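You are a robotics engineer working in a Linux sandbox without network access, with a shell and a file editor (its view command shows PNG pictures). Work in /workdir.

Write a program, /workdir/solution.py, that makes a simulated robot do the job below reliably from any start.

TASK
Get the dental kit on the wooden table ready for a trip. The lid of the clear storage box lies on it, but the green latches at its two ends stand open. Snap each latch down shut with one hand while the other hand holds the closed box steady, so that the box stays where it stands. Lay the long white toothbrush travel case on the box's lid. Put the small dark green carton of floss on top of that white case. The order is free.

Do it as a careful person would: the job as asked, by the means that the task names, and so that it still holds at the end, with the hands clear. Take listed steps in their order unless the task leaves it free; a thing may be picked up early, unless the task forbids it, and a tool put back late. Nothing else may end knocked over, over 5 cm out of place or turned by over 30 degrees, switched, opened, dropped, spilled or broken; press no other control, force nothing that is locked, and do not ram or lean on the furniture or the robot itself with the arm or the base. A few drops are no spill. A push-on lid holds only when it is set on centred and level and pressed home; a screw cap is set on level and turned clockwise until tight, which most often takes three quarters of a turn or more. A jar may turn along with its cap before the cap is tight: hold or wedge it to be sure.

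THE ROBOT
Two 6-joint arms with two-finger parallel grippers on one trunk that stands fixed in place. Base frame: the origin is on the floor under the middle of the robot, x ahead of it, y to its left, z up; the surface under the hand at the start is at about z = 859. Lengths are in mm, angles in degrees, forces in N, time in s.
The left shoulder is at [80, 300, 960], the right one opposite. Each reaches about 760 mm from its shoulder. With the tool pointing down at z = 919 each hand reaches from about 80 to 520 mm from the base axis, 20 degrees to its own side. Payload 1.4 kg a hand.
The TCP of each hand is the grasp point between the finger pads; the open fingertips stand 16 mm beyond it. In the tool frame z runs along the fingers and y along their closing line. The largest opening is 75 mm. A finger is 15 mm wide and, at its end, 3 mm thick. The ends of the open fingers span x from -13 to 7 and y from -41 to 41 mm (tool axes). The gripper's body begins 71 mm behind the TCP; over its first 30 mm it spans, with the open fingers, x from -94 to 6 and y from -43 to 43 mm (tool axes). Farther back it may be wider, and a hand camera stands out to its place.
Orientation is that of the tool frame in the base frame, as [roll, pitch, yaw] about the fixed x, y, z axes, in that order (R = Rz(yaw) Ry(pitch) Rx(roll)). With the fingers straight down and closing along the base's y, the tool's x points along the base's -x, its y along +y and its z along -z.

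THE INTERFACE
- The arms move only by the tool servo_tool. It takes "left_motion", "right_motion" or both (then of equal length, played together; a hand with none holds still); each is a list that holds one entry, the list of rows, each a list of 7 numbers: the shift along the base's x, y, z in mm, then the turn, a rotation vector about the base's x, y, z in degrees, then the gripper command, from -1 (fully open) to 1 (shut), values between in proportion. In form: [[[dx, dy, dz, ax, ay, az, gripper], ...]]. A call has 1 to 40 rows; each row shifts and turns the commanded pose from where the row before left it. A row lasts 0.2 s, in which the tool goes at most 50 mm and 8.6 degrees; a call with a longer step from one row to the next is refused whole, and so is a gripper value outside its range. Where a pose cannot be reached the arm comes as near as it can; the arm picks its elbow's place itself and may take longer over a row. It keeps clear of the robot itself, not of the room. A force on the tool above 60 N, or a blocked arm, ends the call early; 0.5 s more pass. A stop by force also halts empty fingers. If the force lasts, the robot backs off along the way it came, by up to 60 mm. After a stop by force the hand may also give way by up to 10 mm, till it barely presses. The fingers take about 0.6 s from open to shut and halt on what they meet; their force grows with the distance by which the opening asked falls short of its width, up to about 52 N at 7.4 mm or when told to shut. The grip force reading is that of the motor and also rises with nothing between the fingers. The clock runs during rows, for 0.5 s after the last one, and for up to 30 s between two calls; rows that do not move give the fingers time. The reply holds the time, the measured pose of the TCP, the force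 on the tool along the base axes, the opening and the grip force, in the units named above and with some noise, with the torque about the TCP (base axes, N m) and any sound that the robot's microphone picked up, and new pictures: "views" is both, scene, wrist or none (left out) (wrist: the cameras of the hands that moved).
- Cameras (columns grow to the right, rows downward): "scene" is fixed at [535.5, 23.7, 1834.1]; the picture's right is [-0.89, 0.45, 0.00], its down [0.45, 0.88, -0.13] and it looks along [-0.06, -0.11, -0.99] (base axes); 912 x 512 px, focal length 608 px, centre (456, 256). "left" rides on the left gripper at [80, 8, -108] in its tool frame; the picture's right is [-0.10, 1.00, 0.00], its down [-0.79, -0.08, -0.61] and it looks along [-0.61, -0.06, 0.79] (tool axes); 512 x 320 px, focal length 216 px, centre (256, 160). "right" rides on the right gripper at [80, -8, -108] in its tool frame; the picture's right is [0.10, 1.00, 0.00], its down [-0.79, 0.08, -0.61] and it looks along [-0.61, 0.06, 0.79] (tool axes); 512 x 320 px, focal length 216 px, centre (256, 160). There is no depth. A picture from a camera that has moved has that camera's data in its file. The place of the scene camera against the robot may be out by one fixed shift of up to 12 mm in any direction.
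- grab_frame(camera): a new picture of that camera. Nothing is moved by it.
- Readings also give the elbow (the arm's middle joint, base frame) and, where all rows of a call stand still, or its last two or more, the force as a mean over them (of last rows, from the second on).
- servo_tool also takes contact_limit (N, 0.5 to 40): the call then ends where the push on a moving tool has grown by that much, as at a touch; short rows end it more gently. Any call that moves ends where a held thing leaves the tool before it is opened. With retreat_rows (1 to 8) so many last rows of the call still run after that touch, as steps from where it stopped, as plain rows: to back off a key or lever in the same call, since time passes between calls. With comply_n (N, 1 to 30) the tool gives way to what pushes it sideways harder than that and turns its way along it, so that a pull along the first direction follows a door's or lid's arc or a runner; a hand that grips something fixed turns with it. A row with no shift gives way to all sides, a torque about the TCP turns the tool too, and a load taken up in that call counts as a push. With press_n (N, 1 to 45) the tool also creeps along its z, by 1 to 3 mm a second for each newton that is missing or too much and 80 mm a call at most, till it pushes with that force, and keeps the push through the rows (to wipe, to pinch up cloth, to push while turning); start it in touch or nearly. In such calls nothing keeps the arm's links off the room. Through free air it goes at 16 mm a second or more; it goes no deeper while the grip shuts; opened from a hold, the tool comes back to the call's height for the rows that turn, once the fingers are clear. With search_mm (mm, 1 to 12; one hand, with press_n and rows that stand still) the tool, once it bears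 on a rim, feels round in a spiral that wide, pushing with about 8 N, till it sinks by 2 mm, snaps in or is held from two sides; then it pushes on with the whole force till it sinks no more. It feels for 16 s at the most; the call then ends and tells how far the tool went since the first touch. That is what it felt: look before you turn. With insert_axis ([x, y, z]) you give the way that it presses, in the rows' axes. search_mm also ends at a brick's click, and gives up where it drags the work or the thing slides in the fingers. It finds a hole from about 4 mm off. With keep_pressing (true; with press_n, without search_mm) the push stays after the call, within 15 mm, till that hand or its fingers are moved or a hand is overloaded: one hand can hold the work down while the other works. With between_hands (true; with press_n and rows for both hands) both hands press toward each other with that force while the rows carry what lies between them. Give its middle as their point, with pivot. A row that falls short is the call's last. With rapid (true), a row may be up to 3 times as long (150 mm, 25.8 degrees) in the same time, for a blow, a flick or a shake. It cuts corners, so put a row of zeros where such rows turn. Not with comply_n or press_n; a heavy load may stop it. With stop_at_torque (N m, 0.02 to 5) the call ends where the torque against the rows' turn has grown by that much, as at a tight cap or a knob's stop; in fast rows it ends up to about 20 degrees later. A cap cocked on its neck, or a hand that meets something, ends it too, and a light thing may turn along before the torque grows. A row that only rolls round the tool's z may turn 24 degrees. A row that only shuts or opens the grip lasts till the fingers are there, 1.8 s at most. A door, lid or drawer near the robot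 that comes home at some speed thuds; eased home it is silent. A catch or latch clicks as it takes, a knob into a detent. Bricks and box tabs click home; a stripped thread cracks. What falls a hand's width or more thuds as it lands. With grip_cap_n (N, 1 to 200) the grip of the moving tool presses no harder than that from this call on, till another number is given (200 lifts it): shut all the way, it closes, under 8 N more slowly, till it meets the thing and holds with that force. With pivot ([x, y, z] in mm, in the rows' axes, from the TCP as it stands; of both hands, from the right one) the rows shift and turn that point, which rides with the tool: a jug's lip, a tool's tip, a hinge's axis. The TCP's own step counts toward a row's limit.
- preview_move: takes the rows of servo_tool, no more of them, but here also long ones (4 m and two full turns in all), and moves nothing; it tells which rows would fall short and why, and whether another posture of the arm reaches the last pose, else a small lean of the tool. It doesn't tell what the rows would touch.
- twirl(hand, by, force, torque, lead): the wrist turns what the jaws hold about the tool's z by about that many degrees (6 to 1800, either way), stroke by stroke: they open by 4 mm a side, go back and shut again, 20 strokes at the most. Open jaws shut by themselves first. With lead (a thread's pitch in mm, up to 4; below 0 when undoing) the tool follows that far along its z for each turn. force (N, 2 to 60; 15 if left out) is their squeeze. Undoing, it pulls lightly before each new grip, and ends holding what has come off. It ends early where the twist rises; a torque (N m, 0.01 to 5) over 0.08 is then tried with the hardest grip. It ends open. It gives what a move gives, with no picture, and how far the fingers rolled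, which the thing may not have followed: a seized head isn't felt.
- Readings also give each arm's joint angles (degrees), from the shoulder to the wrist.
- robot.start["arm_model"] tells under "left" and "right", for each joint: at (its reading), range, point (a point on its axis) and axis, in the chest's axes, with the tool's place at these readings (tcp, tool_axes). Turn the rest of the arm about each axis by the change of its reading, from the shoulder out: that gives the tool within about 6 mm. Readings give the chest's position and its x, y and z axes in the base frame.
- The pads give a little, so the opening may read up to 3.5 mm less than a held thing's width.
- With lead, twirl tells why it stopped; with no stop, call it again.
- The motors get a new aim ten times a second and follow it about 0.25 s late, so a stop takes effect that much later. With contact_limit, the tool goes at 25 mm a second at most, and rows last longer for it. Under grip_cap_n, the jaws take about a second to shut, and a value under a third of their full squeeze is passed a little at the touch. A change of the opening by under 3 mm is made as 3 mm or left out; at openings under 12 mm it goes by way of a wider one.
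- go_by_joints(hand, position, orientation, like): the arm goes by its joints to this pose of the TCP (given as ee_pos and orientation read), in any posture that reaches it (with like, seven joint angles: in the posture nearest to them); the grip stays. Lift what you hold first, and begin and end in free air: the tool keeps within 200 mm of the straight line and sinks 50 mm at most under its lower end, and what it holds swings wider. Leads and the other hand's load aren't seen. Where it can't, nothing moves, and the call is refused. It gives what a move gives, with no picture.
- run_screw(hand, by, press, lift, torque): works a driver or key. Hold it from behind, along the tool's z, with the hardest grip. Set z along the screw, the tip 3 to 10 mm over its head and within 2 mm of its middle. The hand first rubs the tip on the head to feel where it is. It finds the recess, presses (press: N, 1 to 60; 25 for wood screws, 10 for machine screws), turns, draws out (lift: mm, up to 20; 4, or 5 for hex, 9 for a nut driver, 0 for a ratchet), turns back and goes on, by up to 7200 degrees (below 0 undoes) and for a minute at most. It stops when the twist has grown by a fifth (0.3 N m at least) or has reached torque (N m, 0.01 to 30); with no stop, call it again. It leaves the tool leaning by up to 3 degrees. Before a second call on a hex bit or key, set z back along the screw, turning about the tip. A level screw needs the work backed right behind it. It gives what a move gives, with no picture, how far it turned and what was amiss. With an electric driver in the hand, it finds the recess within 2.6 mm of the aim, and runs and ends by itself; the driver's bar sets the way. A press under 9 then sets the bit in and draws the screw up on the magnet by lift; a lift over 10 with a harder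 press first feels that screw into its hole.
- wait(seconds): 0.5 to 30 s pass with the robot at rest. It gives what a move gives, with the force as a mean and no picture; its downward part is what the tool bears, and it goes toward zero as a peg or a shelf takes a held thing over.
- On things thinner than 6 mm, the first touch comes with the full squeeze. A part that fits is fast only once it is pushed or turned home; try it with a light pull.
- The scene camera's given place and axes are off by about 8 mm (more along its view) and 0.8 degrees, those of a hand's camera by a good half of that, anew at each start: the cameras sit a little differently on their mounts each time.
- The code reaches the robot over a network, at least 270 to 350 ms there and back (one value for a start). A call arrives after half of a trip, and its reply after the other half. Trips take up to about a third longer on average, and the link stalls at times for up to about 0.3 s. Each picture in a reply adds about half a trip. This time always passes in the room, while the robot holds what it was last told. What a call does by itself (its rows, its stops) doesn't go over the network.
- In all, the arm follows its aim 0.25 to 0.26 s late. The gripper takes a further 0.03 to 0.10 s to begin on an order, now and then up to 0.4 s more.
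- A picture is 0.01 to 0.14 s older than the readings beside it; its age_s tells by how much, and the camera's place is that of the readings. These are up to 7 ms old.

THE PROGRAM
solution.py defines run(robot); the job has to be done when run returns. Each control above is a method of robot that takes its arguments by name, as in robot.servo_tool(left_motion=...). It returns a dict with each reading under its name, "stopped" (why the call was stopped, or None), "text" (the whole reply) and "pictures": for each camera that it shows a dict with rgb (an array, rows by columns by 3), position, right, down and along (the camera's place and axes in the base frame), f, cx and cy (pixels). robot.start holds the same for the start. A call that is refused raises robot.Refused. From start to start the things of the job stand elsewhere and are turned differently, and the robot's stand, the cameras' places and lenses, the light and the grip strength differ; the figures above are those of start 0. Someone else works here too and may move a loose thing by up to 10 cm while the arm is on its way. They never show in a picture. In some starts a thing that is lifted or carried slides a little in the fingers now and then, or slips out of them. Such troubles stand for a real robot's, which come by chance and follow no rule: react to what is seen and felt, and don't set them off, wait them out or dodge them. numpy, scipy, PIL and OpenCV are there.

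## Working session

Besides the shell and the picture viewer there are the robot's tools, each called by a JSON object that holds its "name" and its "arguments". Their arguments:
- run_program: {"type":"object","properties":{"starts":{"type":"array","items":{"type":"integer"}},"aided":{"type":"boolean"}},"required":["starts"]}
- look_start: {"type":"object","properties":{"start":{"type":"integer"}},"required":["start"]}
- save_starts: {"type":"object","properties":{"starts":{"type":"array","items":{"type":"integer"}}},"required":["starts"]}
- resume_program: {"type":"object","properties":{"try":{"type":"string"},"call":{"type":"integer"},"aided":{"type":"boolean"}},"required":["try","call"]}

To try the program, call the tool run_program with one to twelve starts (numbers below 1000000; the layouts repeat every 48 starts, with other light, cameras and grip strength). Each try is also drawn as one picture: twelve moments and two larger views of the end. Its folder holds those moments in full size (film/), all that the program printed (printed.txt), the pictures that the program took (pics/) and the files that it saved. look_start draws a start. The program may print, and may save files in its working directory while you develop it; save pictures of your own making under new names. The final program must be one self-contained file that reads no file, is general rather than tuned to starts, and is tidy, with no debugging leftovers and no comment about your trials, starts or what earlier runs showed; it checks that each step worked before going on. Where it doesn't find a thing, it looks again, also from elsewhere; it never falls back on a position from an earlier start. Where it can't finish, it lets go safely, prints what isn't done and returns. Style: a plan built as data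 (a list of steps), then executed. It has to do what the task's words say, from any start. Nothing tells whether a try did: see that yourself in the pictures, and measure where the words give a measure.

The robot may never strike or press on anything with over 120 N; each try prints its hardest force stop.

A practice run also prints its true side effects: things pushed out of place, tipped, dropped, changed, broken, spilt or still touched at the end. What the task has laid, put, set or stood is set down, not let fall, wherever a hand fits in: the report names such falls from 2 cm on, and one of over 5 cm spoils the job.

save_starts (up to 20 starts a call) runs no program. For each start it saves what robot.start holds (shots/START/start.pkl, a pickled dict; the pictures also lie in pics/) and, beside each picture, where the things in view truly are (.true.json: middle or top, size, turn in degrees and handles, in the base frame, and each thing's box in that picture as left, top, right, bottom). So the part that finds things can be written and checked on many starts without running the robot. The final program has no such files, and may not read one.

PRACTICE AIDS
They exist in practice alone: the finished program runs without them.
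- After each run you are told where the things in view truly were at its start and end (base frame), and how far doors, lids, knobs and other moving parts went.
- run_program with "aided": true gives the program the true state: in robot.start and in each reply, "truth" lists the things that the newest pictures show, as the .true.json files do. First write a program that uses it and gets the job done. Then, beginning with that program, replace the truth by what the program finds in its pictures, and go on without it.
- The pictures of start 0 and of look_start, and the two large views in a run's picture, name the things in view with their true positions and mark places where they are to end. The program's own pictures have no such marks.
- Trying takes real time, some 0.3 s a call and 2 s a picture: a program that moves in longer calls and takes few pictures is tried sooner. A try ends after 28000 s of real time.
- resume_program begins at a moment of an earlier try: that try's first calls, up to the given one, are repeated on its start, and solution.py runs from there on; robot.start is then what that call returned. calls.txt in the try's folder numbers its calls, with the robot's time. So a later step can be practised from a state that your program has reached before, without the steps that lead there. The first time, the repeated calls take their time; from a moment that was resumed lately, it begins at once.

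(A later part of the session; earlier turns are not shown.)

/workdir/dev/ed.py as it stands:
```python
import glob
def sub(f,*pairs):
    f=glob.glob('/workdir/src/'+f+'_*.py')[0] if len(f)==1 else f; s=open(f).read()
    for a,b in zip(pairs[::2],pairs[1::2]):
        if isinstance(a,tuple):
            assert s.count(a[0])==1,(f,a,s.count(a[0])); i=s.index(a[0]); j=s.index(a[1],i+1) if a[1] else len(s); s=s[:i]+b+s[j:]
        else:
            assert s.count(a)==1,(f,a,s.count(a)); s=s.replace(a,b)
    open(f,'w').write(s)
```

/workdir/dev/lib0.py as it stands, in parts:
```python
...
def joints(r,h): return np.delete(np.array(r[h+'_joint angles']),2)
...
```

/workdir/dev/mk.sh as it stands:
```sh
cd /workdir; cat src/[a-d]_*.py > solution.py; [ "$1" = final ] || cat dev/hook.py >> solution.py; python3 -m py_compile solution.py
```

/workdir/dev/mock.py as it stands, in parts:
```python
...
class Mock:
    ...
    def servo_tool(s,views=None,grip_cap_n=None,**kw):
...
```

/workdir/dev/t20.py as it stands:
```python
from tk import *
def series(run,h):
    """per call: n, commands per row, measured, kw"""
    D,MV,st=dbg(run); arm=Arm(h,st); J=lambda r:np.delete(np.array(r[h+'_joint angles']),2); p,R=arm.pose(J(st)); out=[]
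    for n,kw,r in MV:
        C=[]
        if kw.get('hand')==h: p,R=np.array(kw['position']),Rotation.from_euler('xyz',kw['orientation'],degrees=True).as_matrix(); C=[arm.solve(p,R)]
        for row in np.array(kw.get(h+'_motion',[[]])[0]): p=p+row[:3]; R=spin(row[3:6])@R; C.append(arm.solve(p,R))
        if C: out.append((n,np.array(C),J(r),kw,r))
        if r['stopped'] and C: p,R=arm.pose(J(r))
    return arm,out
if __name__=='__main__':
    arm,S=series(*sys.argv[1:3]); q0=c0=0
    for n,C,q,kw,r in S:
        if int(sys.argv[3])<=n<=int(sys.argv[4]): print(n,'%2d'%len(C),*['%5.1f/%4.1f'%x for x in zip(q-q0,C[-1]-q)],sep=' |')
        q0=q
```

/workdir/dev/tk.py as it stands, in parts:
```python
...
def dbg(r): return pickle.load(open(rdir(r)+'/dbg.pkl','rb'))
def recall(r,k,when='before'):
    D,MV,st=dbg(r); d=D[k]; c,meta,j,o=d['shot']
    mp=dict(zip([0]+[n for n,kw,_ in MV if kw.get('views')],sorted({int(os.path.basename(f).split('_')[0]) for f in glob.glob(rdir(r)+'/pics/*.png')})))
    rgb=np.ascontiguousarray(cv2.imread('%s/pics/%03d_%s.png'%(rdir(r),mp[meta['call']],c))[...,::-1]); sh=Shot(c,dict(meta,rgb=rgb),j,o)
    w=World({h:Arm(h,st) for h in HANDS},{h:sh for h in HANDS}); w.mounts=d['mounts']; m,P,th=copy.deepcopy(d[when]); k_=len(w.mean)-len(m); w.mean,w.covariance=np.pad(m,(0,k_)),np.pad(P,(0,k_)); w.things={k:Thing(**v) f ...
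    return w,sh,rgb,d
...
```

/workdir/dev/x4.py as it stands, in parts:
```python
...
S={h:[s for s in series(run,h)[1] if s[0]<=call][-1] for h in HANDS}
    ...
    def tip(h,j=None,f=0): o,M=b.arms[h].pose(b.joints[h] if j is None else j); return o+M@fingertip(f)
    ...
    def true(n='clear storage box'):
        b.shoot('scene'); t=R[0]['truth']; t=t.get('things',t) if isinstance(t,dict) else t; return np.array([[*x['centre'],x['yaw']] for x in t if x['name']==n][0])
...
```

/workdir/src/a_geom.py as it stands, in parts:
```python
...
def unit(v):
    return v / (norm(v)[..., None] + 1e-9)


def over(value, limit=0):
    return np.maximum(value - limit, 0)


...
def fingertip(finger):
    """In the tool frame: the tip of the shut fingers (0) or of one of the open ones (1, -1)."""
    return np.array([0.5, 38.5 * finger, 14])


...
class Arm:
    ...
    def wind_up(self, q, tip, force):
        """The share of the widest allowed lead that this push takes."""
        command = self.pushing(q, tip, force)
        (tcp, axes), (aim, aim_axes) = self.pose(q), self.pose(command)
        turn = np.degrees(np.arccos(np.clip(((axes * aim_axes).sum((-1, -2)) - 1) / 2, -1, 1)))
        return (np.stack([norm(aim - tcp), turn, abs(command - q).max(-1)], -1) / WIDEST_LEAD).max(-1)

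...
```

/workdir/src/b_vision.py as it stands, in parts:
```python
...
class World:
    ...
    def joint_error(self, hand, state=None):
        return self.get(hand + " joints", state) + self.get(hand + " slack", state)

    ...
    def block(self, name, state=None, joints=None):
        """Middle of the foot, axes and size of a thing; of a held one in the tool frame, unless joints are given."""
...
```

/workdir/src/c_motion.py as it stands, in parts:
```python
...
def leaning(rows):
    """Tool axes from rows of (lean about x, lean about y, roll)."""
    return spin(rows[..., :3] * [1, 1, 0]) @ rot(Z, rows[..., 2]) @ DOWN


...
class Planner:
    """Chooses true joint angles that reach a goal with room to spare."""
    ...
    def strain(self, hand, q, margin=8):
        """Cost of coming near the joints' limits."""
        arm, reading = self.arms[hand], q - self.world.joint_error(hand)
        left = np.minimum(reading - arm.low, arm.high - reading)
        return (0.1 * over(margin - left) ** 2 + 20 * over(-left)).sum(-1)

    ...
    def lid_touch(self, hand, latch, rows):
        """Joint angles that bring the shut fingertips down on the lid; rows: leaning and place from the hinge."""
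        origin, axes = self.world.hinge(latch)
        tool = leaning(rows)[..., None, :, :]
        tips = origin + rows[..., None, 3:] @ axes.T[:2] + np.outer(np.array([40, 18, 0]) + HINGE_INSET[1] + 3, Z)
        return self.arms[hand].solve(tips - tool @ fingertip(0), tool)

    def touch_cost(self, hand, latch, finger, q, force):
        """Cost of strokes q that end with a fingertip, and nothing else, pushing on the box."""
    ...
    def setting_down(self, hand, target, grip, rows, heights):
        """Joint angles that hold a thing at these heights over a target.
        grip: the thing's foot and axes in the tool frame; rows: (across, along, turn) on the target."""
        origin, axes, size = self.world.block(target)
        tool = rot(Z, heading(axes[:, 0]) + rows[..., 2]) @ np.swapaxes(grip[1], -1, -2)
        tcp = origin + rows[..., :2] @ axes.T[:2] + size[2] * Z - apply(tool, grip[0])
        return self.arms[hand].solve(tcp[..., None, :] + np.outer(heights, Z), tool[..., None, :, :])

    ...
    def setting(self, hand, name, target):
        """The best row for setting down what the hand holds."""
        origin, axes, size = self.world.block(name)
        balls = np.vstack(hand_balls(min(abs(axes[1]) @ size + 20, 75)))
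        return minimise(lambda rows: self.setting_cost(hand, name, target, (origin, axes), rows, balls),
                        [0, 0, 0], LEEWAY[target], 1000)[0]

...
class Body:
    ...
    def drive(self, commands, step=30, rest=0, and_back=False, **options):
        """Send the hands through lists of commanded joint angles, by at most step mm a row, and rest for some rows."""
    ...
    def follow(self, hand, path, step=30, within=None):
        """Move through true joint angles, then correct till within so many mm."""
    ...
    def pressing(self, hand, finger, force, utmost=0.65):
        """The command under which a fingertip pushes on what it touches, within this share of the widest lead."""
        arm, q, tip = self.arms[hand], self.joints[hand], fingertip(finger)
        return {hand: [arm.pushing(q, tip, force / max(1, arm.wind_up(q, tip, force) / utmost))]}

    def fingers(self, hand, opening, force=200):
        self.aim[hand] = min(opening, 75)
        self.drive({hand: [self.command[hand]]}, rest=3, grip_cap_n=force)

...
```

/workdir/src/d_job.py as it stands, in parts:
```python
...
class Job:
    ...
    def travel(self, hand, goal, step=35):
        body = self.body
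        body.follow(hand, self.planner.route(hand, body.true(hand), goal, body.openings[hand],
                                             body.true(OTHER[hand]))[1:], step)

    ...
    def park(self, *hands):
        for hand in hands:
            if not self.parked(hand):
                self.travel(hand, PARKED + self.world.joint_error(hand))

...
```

View /workdir/dev/z.png

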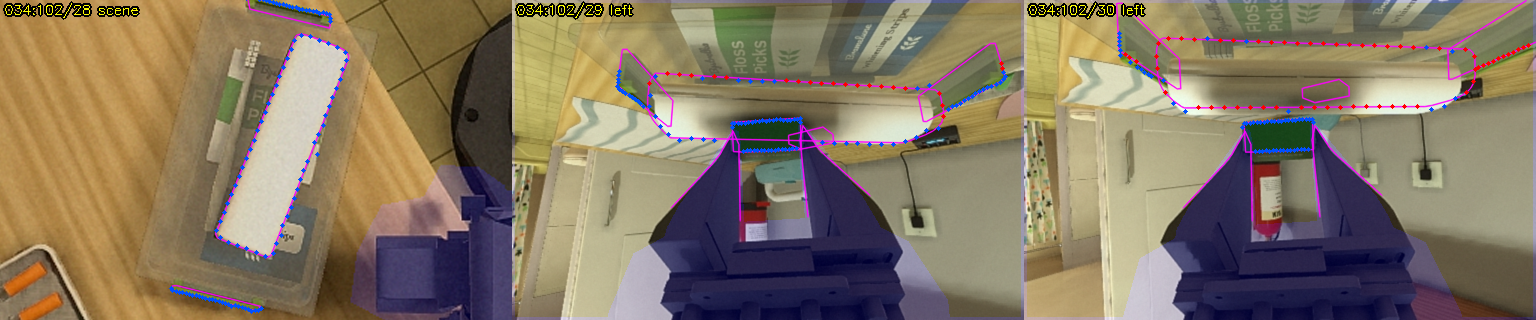

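{"name": "resume_program", "arguments": {"try": "034_start105", "call": 28, "aided": true}}

```text
start 105: the program ran to its end; ended at 98 s after 8 calls; force stops 0; side effects: none; picture: runs/035_start105/film.png
truly, at the start (base frame, mm): clear storage box middle [516.0, 36.0, 892.0], turned -123.0 degrees; clear box front latch middle [400.0, 117.0, 939.0], turned to 90.0 degrees (shut 0.0, open 90.0); clear box back latch middle [638.0, -36.0, 939.0], turned to 90.0 degrees (shut 0.0, open 90.0); toothbrush travel case middle [494.0, -182.0, 873.0], turned 72.0 degrees; clear box lid middle [516.0, 36.0, 932.0], turned -123.0 degrees; mint floss pack middle [579.0, 294.0, 866.0], turned 3.0 degrees; throat lozenges pack middle [564.0, 248.0, 877.0], turned 179.0 degrees; whitening strips box middle [449.0, 61.0, 876.0], turned -123.0 degrees; guest towel middle [593.0, -449.0, 857.0], its own corners [[340.0, -286.0, 857.0], [327.0, -577.0, 860.0], [829.0, -603.0, 857.0], [842.0, -311.0, 858.0]], 100% lying open; toothbrush middle [542.0, 55.0, 899.0], turned -123.0 degrees; floss picks box middle [549.0, 14.0, 876.0], turned -123.0 degrees; rechargeable battery middle [732.0, 155.0, 867.0], turned -95.0 degrees; cotton scarf middle [617.0, 600.0, 857.0], its own corners [[369.0, 860.0, 857.0], [364.0, 363.0, 859.0], [863.0, 345.0, 857.0], [868.0, 842.0, 858.0]], 100% lying open; rechargeable battery middle [731.0, 124.0, 867.0], turned -91.0 degrees; rechargeable battery middle [730.0, 93.0, 867.0], turned -87.0 degrees; battery dish middle [730.0, 77.0, 866.0], turned -91.0 degrees
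truly, at the end (base frame, mm): clear storage box middle [530.0, 28.0, 892.0], turned -124.0 degrees; clear box front latch middle [423.0, 107.0, 920.0], turned to -0.0 degrees (shut 0.0, open 90.0); clear box back latch middle [650.0, -48.0, 939.0], turned to 89.8 degrees (shut 0.0, open 90.0); toothbrush travel case middle [494.0, -182.0, 873.0], turned 72.0 degrees; clear box lid middle [530.0, 28.0, 932.0], turned -124.0 degrees; mint floss pack middle [579.0, 294.0, 866.0], turned 3.0 degrees; toothbrush middle [550.0, 46.0, 899.0], turned -125.0 degrees; floss picks box middle [561.0, 4.0, 876.0], turned -124.0 degrees; whitening strips box middle [460.0, 58.0, 876.0], turned -122.0 degrees; throat lozenges pack middle [564.0, 248.0, 877.0], turned 179.0 degrees; rechargeable battery middle [728.0, 0.0, 867.0], turned -87.0 degrees; rechargeable battery middle [729.0, 31.0, 867.0], turned -91.0 degrees; rechargeable battery middle [730.0, 62.0, 867.0], turned -95.0 degrees; battery dish middle [730.0, 77.0, 866.0], turned -91.0 degrees; rechargeable battery middle [730.0, 93.0, 867.0], turned -87.0 degrees; rechargeable battery middle [731.0, 124.0, 867.0], turned -91.0 degrees
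truly, parts that move: clear box front latch turns from 0 (shut) to 90 (open) degrees: 90 at the start, 0 to 90 on the way, -0 at the end; clear box back latch turns from 0 (shut) to 90 (open) degrees: 90 at the start, 89.8 to 90 on the way, 89.8 at the end
29 ('clear st', [516.0, 36.0, 892.0], -123.0, 0) ('toothbru', [542.0, 55.0, 899.0], -123.0, 0) 
30 ('clear st', [516.0, 36.0, 892.0], -123.0, 0) ('toothbru', [542.0, 55.0, 899.0], -123.0, 0) 
31 ('clear st', [516.0, 36.0, 892.0], -123.0, 0) ('toothbru', [542.0, 54.0, 899.0], -123.0, 0) 
32 ('clear st', [516.0, 36.0, 892.0], -123.0, 0) ('toothbru', [542.0, 54.0, 899.0], -123.0, 0) 
33 ('clear st', [516.0, 36.0, 892.0], -123.0, 0) ('toothbru', [542.0, 54.0, 899.0], -123.0, 0) 
34 ('clear st', [516.0, 36.0, 892.0], -123.0, 0) ('toothbru', [542.0, 54.0, 899.0], -123.0, 0) 
35 ('clear st', [530.0, 28.0, 892.0], -124.0, 0) ('toothbru', [550.0, 46.0, 899.0], -125.0, 0) 
36 ('clear st', [530.0, 28.0, 892.0], -124.0, 0) ('toothbru', [550.0, 46.0, 899.0], -125.0, 0)
```

```bash
cd /workdir/dev && python3 - <<'E'
from tk import *
kw=[kw for n,kw,_ in dbg('034:105')[1] if n==35][0]
rows=kw['right_motion'][0]; print(np.array(rows))
open('/workdir/solution.py','w').write(f'''ROWS={rows!r}
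def run(robot):
    for row in [[0]*6+[1]]+ROWS:
        r=robot.servo_tool(right_motion=[[row]],views='both'); t=r['truth']
        if isinstance(t,dict): t=t.get('things',t)
        print(r['right_ee_pos'],r['right_orientation'],r['right_force'],*[(x['centre'],x['yaw'],x['tilt']) for x in t if x['name'] in ('clear storage box','clear box lid')],r['stopped'] or '')
''')
E
```

```text
[[ 3.6  5.6 12.   2.3 -0.9 -0.1  1. ]
 [ 3.2  5.3 12.3  2.2 -0.8 -0.1  1. ]
 [ 2.8  5.  12.5  2.2 -0.8  0.   1. ]
 [ 2.5  4.7 12.7  2.2 -0.8  0.1  1. ]
 [ 2.1  4.4 12.9  2.2 -0.8  0.1  1. ]
 [ 1.7  4.1 13.   2.2 -0.8  0.2  1. ]
 [ 1.3  3.8 13.2  2.1 -0.8  0.3  1. ]
 [ 4.   2.  12.6  1.6 -0.2 -0.7  1. ]
 [ 0.9  0.1 13.6  0.1  0.  -0.2  1. ]
 [ 0.4  0.2 13.7  0.   0.   0.   1. ]
 [-0.5 -0.2 13.7 -0.   0.   0.   1. ]
 [ 0.   0.   0.   0.   0.   0.   1. ]]
```

{"name": "resume_program", "arguments": {"try": "034_start105", "call": 34, "aided": true}}

```text
start 105: the program ran to its end; ended at 110 s after 13 calls; force stops 0; side effects: none; picture: runs/036_start105/film.png
truly, at the start (base frame, mm): clear storage box middle [516.0, 36.0, 892.0], turned -123.0 degrees; clear box front latch middle [400.0, 117.0, 939.0], turned to 90.0 degrees (shut 0.0, open 90.0); clear box back latch middle [638.0, -36.0, 939.0], turned to 90.0 degrees (shut 0.0, open 90.0); toothbrush travel case middle [494.0, -182.0, 873.0], turned 72.0 degrees; clear box lid middle [516.0, 36.0, 932.0], turned -123.0 degrees; mint floss pack middle [579.0, 294.0, 866.0], turned 3.0 degrees; throat lozenges pack middle [564.0, 248.0, 877.0], turned 179.0 degrees; whitening strips box middle [449.0, 61.0, 876.0], turned -123.0 degrees; guest towel middle [593.0, -449.0, 857.0], its own corners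 [[340.0, -286.0, 857.0], [327.0, -577.0, 860.0], [829.0, -603.0, 857.0], [842.0, -311.0, 858.0]], 100% lying open; toothbrush middle [542.0, 55.0, 899.0], turned -123.0 degrees; floss picks box middle [549.0, 14.0, 876.0], turned -123.0 degrees; rechargeable battery middle [732.0, 155.0, 867.0], turned -95.0 degrees; cotton scarf middle [617.0, 600.0, 857.0], its own corners [[369.0, 860.0, 857.0], [364.0, 363.0, 859.0], [863.0, 345.0, 857.0], [868.0, 842.0, 858.0]], 100% lying open; rechargeable battery middle [731.0, 124.0, 867.0], turned -91.0 degrees; rechargeable battery middle [730.0, 93.0, 867.0], turned -87.0 degrees; battery dish middle [730.0, 77.0, 866.0], turned -91.0 degrees
truly, at the end (base frame, mm): clear storage box middle [529.0, 29.0, 892.0], turned -124.0 degrees; clear box front latch middle [421.0, 107.0, 920.0], turned to -0.0 degrees (shut 0.0, open 90.0); clear box back latch middle [649.0, -46.0, 939.0], turned to 89.8 degrees (shut 0.0, open 90.0); toothbrush travel case middle [494.0, -182.0, 873.0], turned 72.0 degrees; clear box lid middle [529.0, 29.0, 932.0], turned -124.0 degrees; mint floss pack middle [579.0, 294.0, 866.0], turned 3.0 degrees; toothbrush middle [545.0, 47.0, 899.0], turned -125.0 degrees; floss picks box middle [555.0, 5.0, 876.0], turned -124.0 degrees; whitening strips box middle [458.0, 58.0, 876.0], turned -124.0 degrees; throat lozenges pack middle [564.0, 248.0, 877.0], turned 179.0 degrees; rechargeable battery middle [728.0, 0.0, 867.0], turned -87.0 degrees; rechargeable battery middle [729.0, 31.0, 867.0], turned -91.0 degrees; rechargeable battery middle [730.0, 62.0, 867.0], turned -95.0 degrees; battery dish middle [730.0, 77.0, 866.0], turned -91.0 degrees; rechargeable battery middle [730.0, 93.0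, 867.0], turned -87.0 degrees; rechargeable battery middle [731.0, 124.0, 867.0], turned -91.0 degrees
truly, parts that move: clear box front latch turns from 0 (shut) to 90 (open) degrees: 90 at the start, 0 to 90 on the way, -0 at the end; clear box back latch turns from 0 (shut) to 90 (open) degrees: 90 at the start, 89.8 to 90 on the way, 89.8 at the end
[501.9, 26.4, 945.5] [133.4, -5.3, 171.9] [2.1, -0.1, 16.9] ([516.0, 36.0, 892.0], -123.0, 0) ([516.0, 36.0, 932.0], -123.0, 0) 
[501.7, 26.7, 946.3] [133.3, -5.3, 171.9] [-2.1, -1.0, 14.5] ([516.0, 36.0, 892.0], -123.0, 0) ([516.0, 36.0, 932.0], -123.0, 0) 
[502.6, 27.1, 947.2] [133.1, -5.2, 171.9] [4.0, 1.5, 13.5] ([516.0, 36.0, 892.0], -123.0, 0) ([516.0, 36.0, 932.0], -123.0, 0) 
[502.7, 26.8, 947.9] [132.9, -5.4, 171.8] [7.1, 2.2, 12.0] ([516.0, 36.0, 892.0], -123.0, 0) ([516.0, 36.0, 932.0], -123.0, 0) 
[502.5, 26.7, 948.1] [133.0, -5.8, 171.7] [-8.3, -2.1, 4.8] ([516.0, 36.0, 892.0], -123.0, 0) ([516.0, 36.0, 932.0], -123.0, 0) 
[503.7, 26.1, 949.2] [132.5, -5.9, 171.7] [8.3, 2.8, 8.5] ([516.0, 36.0, 892.0], -123.0, 0) ([516.0, 36.0, 932.0], -123.0, 0) 
[503.0, 26.4, 950.2] [132.3, -6.0, 171.7] [7.6, 1.8, 4.9] ([516.0, 36.0, 892.0], -123.0, 0) ([516.0, 36.0, 932.0], -123.0, 0) 
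[501.9, 26.9, 951.2] [132.3, -6.2, 171.8] [3.3, 0.7, 2.1] ([515.0, 35.0, 892.0], -123.0, 0) ([515.0, 35.0, 932.0], -123.0, 0) 
[502.1, 25.8, 951.6] [132.7, -7.1, 171.2] [-9.6, -3.8, -2.1] ([515.0, 35.0, 892.0], -123.0, 0) ([515.0, 35.0, 932.0], -123.0, 0) 
[501.7, 24.3, 953.2] [134.3, -8.2, 170.3] [-10.8, -3.6, -4.6] ([514.0, 33.0, 893.0], -124.0, 1) ([514.0, 33.0, 934.0], -124.0, 1) 
[504.2, 24.4, 968.4] [134.4, -7.4, 170.2] [8.4, 1.7, 0.2] ([522.0, 30.0, 908.0], -124.0, 8) ([517.0, 32.0, 948.0], -124.0, 8) 
[508.1, 25.2, 994.6] [132.9, -4.9, 170.3] [-10.0, -3.1, -1.5] ([529.0, 29.0, 892.0], -124.0, 0) ([529.0, 29.0, 932.0], -124.0, 0) 
[508.1, 25.3, 994.9] [132.9, -4.9, 170.3] [-5.6, -2.0, -0.6] ([529.0, 29.0, 892.0], -124.0, 0) ([529.0, 29.0, 932.0], -124.0, 0)
```

```bash
cd /workdir/dev && cat x4.py; grep -n "shut_latch" ../runs/034_start105/log.txt
```

```text
"""x4.py RUN CALL BODYFILE: solution.py with the Job rebuilt at that moment, then the body"""
from t20 import *
import textwrap
run,call,body=sys.argv[1:]; call=int(call); D,MV,st=dbg(run)
S={h:[s for s in series(run,h)[1] if s[0]<=call][-1] for h in HANDS}
cmd={h:S[h][1][-1].tolist() for h in HANDS}; aim={h:(1-S[h][3][h+'_motion'][0][-1][6])*37.5 for h in HANDS}
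w=recall(run,max(i for i,d in enumerate(D) if d['shot'][1]['call']<=call),'after')[0]
blob=pickle.dumps(({k:st[k] for k in('arm_model','chest position')},cmd,aim,w.mean,w.covariance,w.at,w.mounts,{k:vars(t) for k,t in w.things.items()}))
src=''.join(open(f).read() for f in sorted(glob.glob('/workdir/src/[a-d]_*.py')))
open('/workdir/solution.py','w').write(src+'''
import pickle
def _init(b,robot):
    w=b.world=World.__new__(World); st,cmd,b.aim,w.mean,w.covariance,w.at,w.mounts,th=pickle.loads(%r)
    b.robot,b.clicks=robot,0; w.arms=b.arms={h:Arm(h,st) for h in HANDS}; w.things={k:Thing(**v) for k,v in th.items()}
    b.read(dict(robot.start,pictures={})); b.adrift=set(); b.clicks=0; b.command={h:np.array(q) for h,q in cmd.items()}; b.lead={h:np.zeros(6) for h in HANDS}
Body.__init__=_init
def run(robot):
    np.set_printoptions(suppress=True,precision=1,linewidth=200)
    job=Job(robot); b,w,P=job.body,job.world,job.planner
    R=[robot.start]; rd=b.read; b.read=lambda r:(R.__setitem__(0,r),rd(r))[1]
    def tip(h,j=None,f=0): o,M=b.arms[h].pose(b.joints[h] if j is None else j); return o+M@fingertip(f)
    S=lambda v:','.join('%%.0f'%%x for x in v); F=lambda h:-np.array(R[0].get(h+'_mean force',R[0][h+'_force']))
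    def true(n='clear storage box'):
        b.shoot('scene'); t=R[0]['truth']; t=t.get('things',t) if isinstance(t,dict) else t; return np.array([[*x['centre'],x['yaw']] for x in t if x['name']==n][0])
'''%blob+textwrap.indent(open(body).read(),'    '))
19:shut_latch ('latch A',) #15 cpu 6
35:shut_latch ('latch B',) #35 cpu 15
```

```bash
cd /workdir/dev && sed -i 's/b.robot,b.clicks=robot,0/b.robot,b.clicked=robot,False/; s/ b.clicks=0;//' x4.py && cat > /tmp/body.py <<'E'
h='right'; arm=b.arms[h]; b.fingers(h,0); job.park('left')
for lean in ((47,-2),(35,-8),(25,-14)):
  for want in (0.75,0.55,0.4,0.2,0.0):
    best=None
    for roll in range(-180,180,3):
        row=np.array([*lean,roll,-15,-110.]); q=P.lid_touch(h,'latch A',row); yz=abs(leaning(row)[2,1])
        c=P.touch_cost(h,'latch A',0,q[None],-5*Z)[0]
        if c<25 and abs(yz-want)<.06 and (best is None or c<best[0]): best=c,row,yz
    if not best: continue
    c,row,yz=best
    job.travel(h,P.lid_touch(h,'latch A',row)[0]); b.follow(h,P.lid_touch(h,'latch A',row)[1:],10)
    b.drive(b.pressing(h,0,-7*Z),10); z0=tip(h)[2]
    b.drive(b.pressing(h,0,-30*Z),15,2); z1=tip(h)[2]
    cap=48/max(1,arm.wind_up(b.joints[h],fingertip(0),-48*Z)/.94)
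    b.drive(b.pressing(h,0,-48*Z,.94),15,3,True); z2=tip(h)[2]
    b.drive(b.pressing(h,0,-7*Z),15); z3=tip(h)[2]; t0=true()
    b.follow(h,P.lid_touch(h,'latch A',row)[:0:-1],15); t1=true()
    b.follow(h,P.lid_touch(h,'latch A',row)[0],15); t2=true()
    print(S(row[:3]),'yz %.2f xz %.2f'%(yz,leaning(row)[2,0]),'cap %.0f'%cap,np.array([z1,z2,z3])-z0,S(t1-t0),S(t2-t0))
E
python3 x4.py 034:105 15 /tmp/body.py
```

```text
(no output)
```

{"name": "resume_program", "arguments": {"try": "034_start105", "call": 15, "aided": true}}

```text
start 105: the program ran to its end; ended at 319 s after 122 calls; force stops 0; side effects: none; picture: runs/037_start105/film.png
truly, at the start (base frame, mm): clear storage box middle [516.0, 36.0, 892.0], turned -123.0 degrees; clear box front latch middle [400.0, 117.0, 939.0], turned to 90.0 degrees (shut 0.0, open 90.0); clear box back latch middle [638.0, -36.0, 939.0], turned to 90.0 degrees (shut 0.0, open 90.0); toothbrush travel case middle [494.0, -182.0, 873.0], turned 72.0 degrees; clear box lid middle [516.0, 36.0, 932.0], turned -123.0 degrees; mint floss pack middle [579.0, 294.0, 866.0], turned 3.0 degrees; throat lozenges pack middle [564.0, 248.0, 877.0], turned 179.0 degrees; whitening strips box middle [449.0, 61.0, 876.0], turned -123.0 degrees; guest towel middle [593.0, -449.0, 857.0], its own corners [[340.0, -286.0, 857.0], [327.0, -577.0, 860.0], [829.0, -603.0, 857.0], [842.0, -311.0, 858.0]], 100% lying open; toothbrush middle [542.0, 55.0, 899.0], turned -123.0 degrees; floss picks box middle [549.0, 14.0, 876.0], turned -123.0 degrees; rechargeable battery middle [732.0, 155.0, 867.0], turned -95.0 degrees; cotton scarf middle [617.0, 600.0, 857.0], its own corners [[369.0, 860.0, 857.0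], [364.0, 363.0, 859.0], [863.0, 345.0, 857.0], [868.0, 842.0, 858.0]], 100% lying open; rechargeable battery middle [731.0, 124.0, 867.0], turned -91.0 degrees; rechargeable battery middle [730.0, 93.0, 867.0], turned -87.0 degrees; battery dish middle [730.0, 77.0, 866.0], turned -91.0 degrees
truly, at the end (base frame, mm): clear storage box middle [515.0, 32.0, 892.0], turned -123.0 degrees; clear box front latch middle [399.0, 114.0, 939.0], turned to 90.0 degrees (shut 0.0, open 90.0); clear box back latch middle [636.0, -41.0, 939.0], turned to 90.0 degrees (shut 0.0, open 90.0); toothbrush travel case middle [494.0, -182.0, 873.0], turned 72.0 degrees; clear box lid middle [515.0, 32.0, 932.0], turned -123.0 degrees; mint floss pack middle [579.0, 294.0, 866.0], turned 3.0 degrees; toothbrush middle [541.0, 50.0, 899.0], turned -123.0 degrees; whitening strips box middle [448.0, 58.0, 876.0], turned -123.0 degrees; floss picks box middle [548.0, 10.0, 876.0], turned -123.0 degrees; throat lozenges pack middle [564.0, 248.0, 877.0], turned 179.0 degrees; rechargeable battery middle [729.0, 31.0, 867.0], turned -91.0 degrees; rechargeable battery middle [728.0, 0.0, 867.0], turned -87.0 degrees; rechargeable battery middle [730.0, 62.0, 867.0], turned -95.0 degrees; battery dish middle [730.0, 77.0, 866.0], turned -91.0 degrees; rechargeable battery middle [730.0, 93.0, 867.0], turned -87.0 degrees; rechargeable battery middle [731.0, 124.0, 867.0], turned -91.0 degrees
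truly, parts that move: clear box front latch turns from 0 (shut) to 90 (open) degrees: 90 at the start, 90 to 90 on the way, 90 at the end; clear box back latch turns from 0 (shut) to 90 (open) degrees: 90 at the start, 89.9 to 90 on the way, 90 at the end
47,-2,-15 yz 0.71 xz 0.16 cap 38 [-8.3 -9.2 -0.9] 0,-3,0,0 0,-3,0,0
47,-2,144 yz 0.61 xz -0.40 cap 34 [-9.2 -9.4 -1.4] 0,0,0,0 0,0,0,0
47,-2,126 yz 0.45 xz -0.57 cap 36 [ -8.5 -10.5  -0.3] 0,0,0,0 0,0,0,0
47,-2,108 yz 0.26 xz -0.69 cap 41 [-13.8 -14.4  -0.2] 0,0,0,0 0,0,0,0
47,-2,87 yz 0.01 xz -0.73 cap 45 [-14.5 -14.3  -1. ] 0,0,0,0 0,0,0,0
35,-8,-30 yz 0.56 xz 0.17 cap 43 [-11.  -13.   -2.1] 0,0,0,0 0,0,0,0
35,-8,-54 yz 0.44 xz 0.39 cap 40 [ -9.6 -12.1  -1.1] 0,0,0,0 0,0,0,0
35,-8,-78 yz 0.25 xz 0.53 cap 38 [ -9.2 -11.6  -0.3] 0,0,0,0 0,0,0,0
35,-8,81 yz 0.04 xz -0.59 cap 46 [-13.7 -13.8  -0.5] 0,0,0,0 0,0,0,0
25,-14,-57 yz 0.42 xz 0.22 cap 40 [-12.5 -12.6  -1. ] 0,0,0,0 0,0,0,0
25,-14,93 yz 0.26 xz -0.41 cap 45 [-15.2 -15.2  -1.5] 0,0,0,0 0,0,0,0
```

```bash
cd /workdir/dev && cat > /tmp/body.py <<'E'
h='right'; arm=b.arms[h]; b.fingers(h,0); job.park('left')
for row in ((25,-14,93),(25,-14,-57),(35,-8,81),(35,-8,-78),(35,-8,-54),(47,-2,108),(47,-2,126),(35,-8,-30),(47,-2,144),(40,-4,-20),(47,-2,-15)):
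    row=np.array([*row,-15,-110.]); M=leaning(row); yz=abs(M[2,1]); d=unit(-Z+0.2*unit(M[:,2]*[1,1,0]))
    job.travel(h,P.lid_touch(h,'latch A',row)[0]); b.follow(h,P.lid_touch(h,'latch A',row)[1:],10)
    b.drive(b.pressing(h,0,-7*Z),10); z0=tip(h)[2]; out=[]
    for f in (42,50,57):
        b.drive(b.pressing(h,0,-25*Z),15,0)
        cap=f/max(1,arm.wind_up(b.joints[h],fingertip(0),f*d)/1.25)
        try: b.drive(b.pressing(h,0,f*d,1.25),25,1,True)
        except Trouble: out.append('T')
        b.drive(b.pressing(h,0,-7*Z),15); b.drive(b.pressing(h,0,-7*Z),15); out.append('%.0f:%.1f'%(cap,tip(h)[2]-z0))
    t0=true()
    b.follow(h,P.lid_touch(h,'latch A',row)[:0:-1],15); t1=true()
    b.follow(h,P.lid_touch(h,'latch A',row)[0],15); t2=true()
    print(S(row[:3]),'yz %.2f xz %.2f'%(yz,M[2,0]),*out,S(t1-t0),S(t2-t0))
E
python3 x4.py 034:105 15 /tmp/body.py
```

```text
(no output)
```

{"name": "resume_program", "arguments": {"try": "034_start105", "call": 15, "aided": true}}

```text
start 105: the program ran to its end; ended at 510 s after 232 calls; force stops 0; side effects: kit box was pushed out of place; picture: runs/038_start105/film.png
truly, at the start (base frame, mm): clear storage box middle [516.0, 36.0, 892.0], turned -123.0 degrees; clear box front latch middle [400.0, 117.0, 939.0], turned to 90.0 degrees (shut 0.0, open 90.0); clear box back latch middle [638.0, -36.0, 939.0], turned to 90.0 degrees (shut 0.0, open 90.0); toothbrush travel case middle [494.0, -182.0, 873.0], turned 72.0 degrees; clear box lid middle [516.0, 36.0, 932.0], turned -123.0 degrees; mint floss pack middle [579.0, 294.0, 866.0], turned 3.0 degrees; throat lozenges pack middle [564.0, 248.0, 877.0], turned 179.0 degrees; whitening strips box middle [449.0, 61.0, 876.0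], turned -123.0 degrees; guest towel middle [593.0, -449.0, 857.0], its own corners [[340.0, -286.0, 857.0], [327.0, -577.0, 860.0], [829.0, -603.0, 857.0], [842.0, -311.0, 858.0]], 100% lying open; toothbrush middle [542.0, 55.0, 899.0], turned -123.0 degrees; floss picks box middle [549.0, 14.0, 876.0], turned -123.0 degrees; rechargeable battery middle [732.0, 155.0, 867.0], turned -95.0 degrees; cotton scarf middle [617.0, 600.0, 857.0], its own corners [[369.0, 860.0, 857.0], [364.0, 363.0, 859.0], [863.0, 345.0, 857.0], [868.0, 842.0, 858.0]], 100% lying open; rechargeable battery middle [731.0, 124.0, 867.0], turned -91.0 degrees; rechargeable battery middle [730.0, 93.0, 867.0], turned -87.0 degrees; battery dish middle [730.0, 77.0, 866.0], turned -91.0 degrees
truly, at the end (base frame, mm): clear storage box middle [500.0, 89.0, 892.0], turned -126.0 degrees; clear box front latch middle [388.0, 176.0, 939.0], turned to 90.0 degrees (shut 0.0, open 90.0); clear box back latch middle [617.0, 10.0, 939.0], turned to 89.7 degrees (shut 0.0, open 90.0); toothbrush travel case middle [494.0, -182.0, 873.0], turned 72.0 degrees; clear box lid middle [500.0, 89.0, 932.0], turned -126.0 degrees; mint floss pack middle [579.0, 294.0, 866.0], turned 3.0 degrees; toothbrush middle [528.0, 104.0, 899.0], turned -126.0 degrees; floss picks box middle [533.0, 64.0, 876.0], turned -126.0 degrees; whitening strips box middle [434.0, 117.0, 876.0], turned -126.0 degrees; throat lozenges pack middle [564.0, 248.0, 877.0], turned 179.0 degrees; rechargeable battery middle [729.0, 31.0, 867.0], turned -91.0 degrees; rechargeable battery middle [728.0, 0.0, 867.0], turned -87.0 degrees; rechargeable battery middle [730.0, 62.0, 867.0], turned -95.0 degrees; battery dish middle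 [730.0, 77.0, 866.0], turned -91.0 degrees; rechargeable battery middle [730.0, 93.0, 867.0], turned -87.0 degrees; rechargeable battery middle [731.0, 124.0, 867.0], turned -91.0 degrees
truly, parts that move: clear box front latch turns from 0 (shut) to 90 (open) degrees: 90 at the start, 90 to 90 on the way, 90 at the end; clear box back latch turns from 0 (shut) to 90 (open) degrees: 90 at the start, 89.7 to 90 on the way, 89.7 at the end
25,-14,93 yz 0.26 xz -0.41 42:0.6 50:0.7 T 57:0.3 0,0,0,0 0,0,0,0
25,-14,-57 yz 0.42 xz 0.22 42:-1.2 50:-0.8 T 57:-0.6 0,0,0,0 0,0,0,0
35,-8,81 yz 0.04 xz -0.59 42:0.0 50:-0.4 T 57:0.1 0,0,0,0 0,0,0,0
35,-8,-78 yz 0.25 xz 0.53 42:0.9 50:0.3 T 57:0.4 0,0,0,0 0,0,0,0
35,-8,-54 yz 0.44 xz 0.39 42:0.2 50:0.7 T 57:0.6 0,0,0,0 0,0,0,0
47,-2,108 yz 0.26 xz -0.69 42:-0.4 50:-0.6 57:-0.9 0,0,0,0 0,0,0,0
47,-2,126 yz 0.45 xz -0.57 42:-0.5 50:-0.0 T 57:0.1 0,0,0,0 0,0,0,0
35,-8,-30 yz 0.56 xz 0.17 42:-0.3 50:-0.7 T 57:-0.5 0,0,0,0 0,0,0,0
47,-2,144 yz 0.61 xz -0.40 42:-0.3 50:-0.2 T 53:-0.4 0,0,0,0 0,0,0,0
40,-4,-20 yz 0.63 xz 0.16 42:0.5 50:0.2 T 57:-0.4 0,0,0,0 0,0,0,0
47,-2,-15 yz 0.71 xz 0.16 42:-1.6 T 50:-1.4 T 52:-1.9 16,-13,0,-2 16,-13,0,-2
```

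```bash
cd /workdir/dev && python3 - <<'E'
from ed import sub
sub('a','''    def pushing(self, q, tip, force):''','''    def within_reach(self, q):
        """Joint angles that come as near as may be to those of a pose beyond reach."""
        return q + over(self.low[2] - 2 - q[..., 2:3]) * [0, -0.5, 1, -0.5, 0, 0]

    def pushing(self, q, tip, force):''',"PUSH_DEPTHS = (18, 23)","PUSH_DEPTHS = (20, 23)")
sub('c','''        way = np.linspace(0, 1, 15)[:, None]
        line = start + (goal - start) * way ** 2 * (3 - 2 * way)
''','''        way, error = np.linspace(0, 1, 15)[:, None], self.world.joint_error(hand)
        line = start + (arm.within_reach(goal - error) + error - start) * way ** 2 * (3 - 2 * way)
''',"        return np.clip(path, arm.low, arm.high)\n","        return path\n",
'''        arm, path = self.arms[hand], np.atleast_2d(path) - self.world.joint_error(hand)
        path += over(arm.low[2] - 2 - path[:, 2:3]) * [0, -0.5, 1, -0.5, 0, 0]      # beyond reach: as near as may be
        correction = 0
''','''        arm, correction = self.arms[hand], 0
        path = arm.within_reach(np.atleast_2d(path) - self.world.joint_error(hand))
''',
'''                    + ((rows[:, 3] - line) / 12) ** 2 +''','''                    + 1000 * over(abs(leaning(rows)[:, 2, 1]), 0.4) ** 2      # one fingertip alone would dig into the lid
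                    + ((rows[:, 3] - line) / 12) ** 2 +''',
'''grip, rows, heights):
        """Joint angles that hold a thing at these heights over a target.
''','''grip, rows, heights, tilt=0):
        """Joint angles that hold a thing at these heights over a target, its far side tilted up by so much.
''',
'''np.swapaxes(grip[1], -1, -2)
        tcp = origin + rows''','''np.swapaxes(grip[1], -1, -2)
        tool = rot(unit(np.cross(origin - self.arms[hand].base, Z)), tilt) @ tool
        tcp = origin + rows''',
'''    def grip(self, name, quarter, rows):''','''    def lowering(self, hand, name, target, row, heights):
        """Joint angles that hold what is in the hand over its target, as level as the arm's reach allows."""
        tilts = np.arange(0, 12, 0.5)
        ways = self.setting_down(hand, target, self.world.block(name), row, heights, tilts)
        return ways[np.argmin(self.strain(hand, ways).max(-1) + tilts ** 2 / 2)]

    def grip(self, name, quarter, rows):''')
sub('d',"planner.setting_down(hand, target, world.block(name), row, heights)","planner.lowering(hand, name, target, row, heights)")
E
cd .. && sh dev/mk.sh; cd dev; cat t44.py | head -30; python3 - <<'E'
from tk import *
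w=recall('034:102',28,'after')[0]; P=Planner(w); row=P.setting('left','floss','case'); print(row)
for t in (0,2,4): print(t,P.setting_down('left','case',w.block('floss'),row,(35,12),t)-w.joint_error('left'))
print(P.lowering('left','floss','case',row,(35,))-w.joint_error('left'))
E
python3 t44.py 3 9 11 13 20 26 28 35 | cut -c1-200
```

```text
import os
os.environ['OMP_NUM_THREADS']=os.environ['OPENBLAS_NUM_THREADS']='1'
from t4 import *
for i in map(int,sys.argv[1:]):
    w=true_world(i); P=Planner(w); o=[]
    for l in LATCH_END:
        y=P.latching(l); out=w.hinge(l)[1][:,1]; f,g=latch_forces(out,FIRM_PUSH)
        q=P.latch_stroke(y.pusher,l,y.finger,y.push)[-1]; r=P.lid_touch(y.holder,l,y.hold)[-1]; a,b=w.arms[y.pusher],w.arms[y.holder]
        o.append('%s%2d H%2.0f x%3.0f hold%3.0f N0%3.0f at%4.0f,%4.0f d%.0f e%2.0f'%(y.pusher[0],y.finger,FIRM_PUSH/a.wind_up(q,fingertip(y.finger),f),y.push[3],norm(g)/b.wind_up(r,fingertip(0),g),40/b.wind_up(r,fingertip(0),-40*Z),*y.hold[3:],norm((b.pose(r)[0]-b.base)[:2]),r[2]))
    print('%2d'%i,' | '.join(o),flush=True)
[  0.  -27.1  15.5]
0 [[41.1 59.  14.5 58.8 92.   3. ]
 [41.1 49.5 38.5 44.3 92.   3. ]]
2 [[41.2 48.5 36.1 45.7 92.   3. ]
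 [41.2 45.5 46.9 37.9 92.   3. ]]
4 [[41.2 44.2 45.2 38.9 92.1  2.9]
 [41.2 42.5 53.5 32.3 92.1  2.9]]
[[41.2 51.6 29.6 50.1 92.   3. ]]
 3 r 0 H43 x -1 hold 50 N0 42 at  15,-118 d539 e47 | l 0 H43 x -3 hold 63 N0 46 at  -4,-196 d549 e49
 9 r 0 H43 x  7 hold 80 N0 47 at   7,-169 d481 e81 | l 0 H43 x  0 hold 51 N0 41 at -18, -90 d533 e47
11 r-1 H32 x 23 hold 65 N0 48 at  22,-183 d538 e52 | l 0 H43 x -1 hold 49 N0 36 at -14,-106 d497 e55
13 l 0 H42 x  4 hold 46 N0 39 at  -6, -90 d463 e68 | l 1 H32 x-23 hold 71 N0 52 at -21,-172 d465 e78
20 r 0 H43 x  1 hold 46 N0 35 at  18,-112 d508 e56 | l 1 H30 x-24 hold 64 N0 47 at -23,-197 d527 e62
26 r 0 H43 x  1 hold 45 N0 35 at  21, -98 d519 e53 | l 1 H31 x-23 hold 64 N0 47 at -22,-188 d538 e51
28 r 0 H43 x -1 hold 50 N0 45 at  14,-133 d546 e47 | l 0 H43 x -2 hold 69 N0 46 at  -3,-171 d517 e65
35 r 0 H34 x 24 hold 98 N0 56 at  24,-170 d437 e88 | r 0 H43 x -5 hold 50 N0 43 at  -4, -90 d436 e70
```

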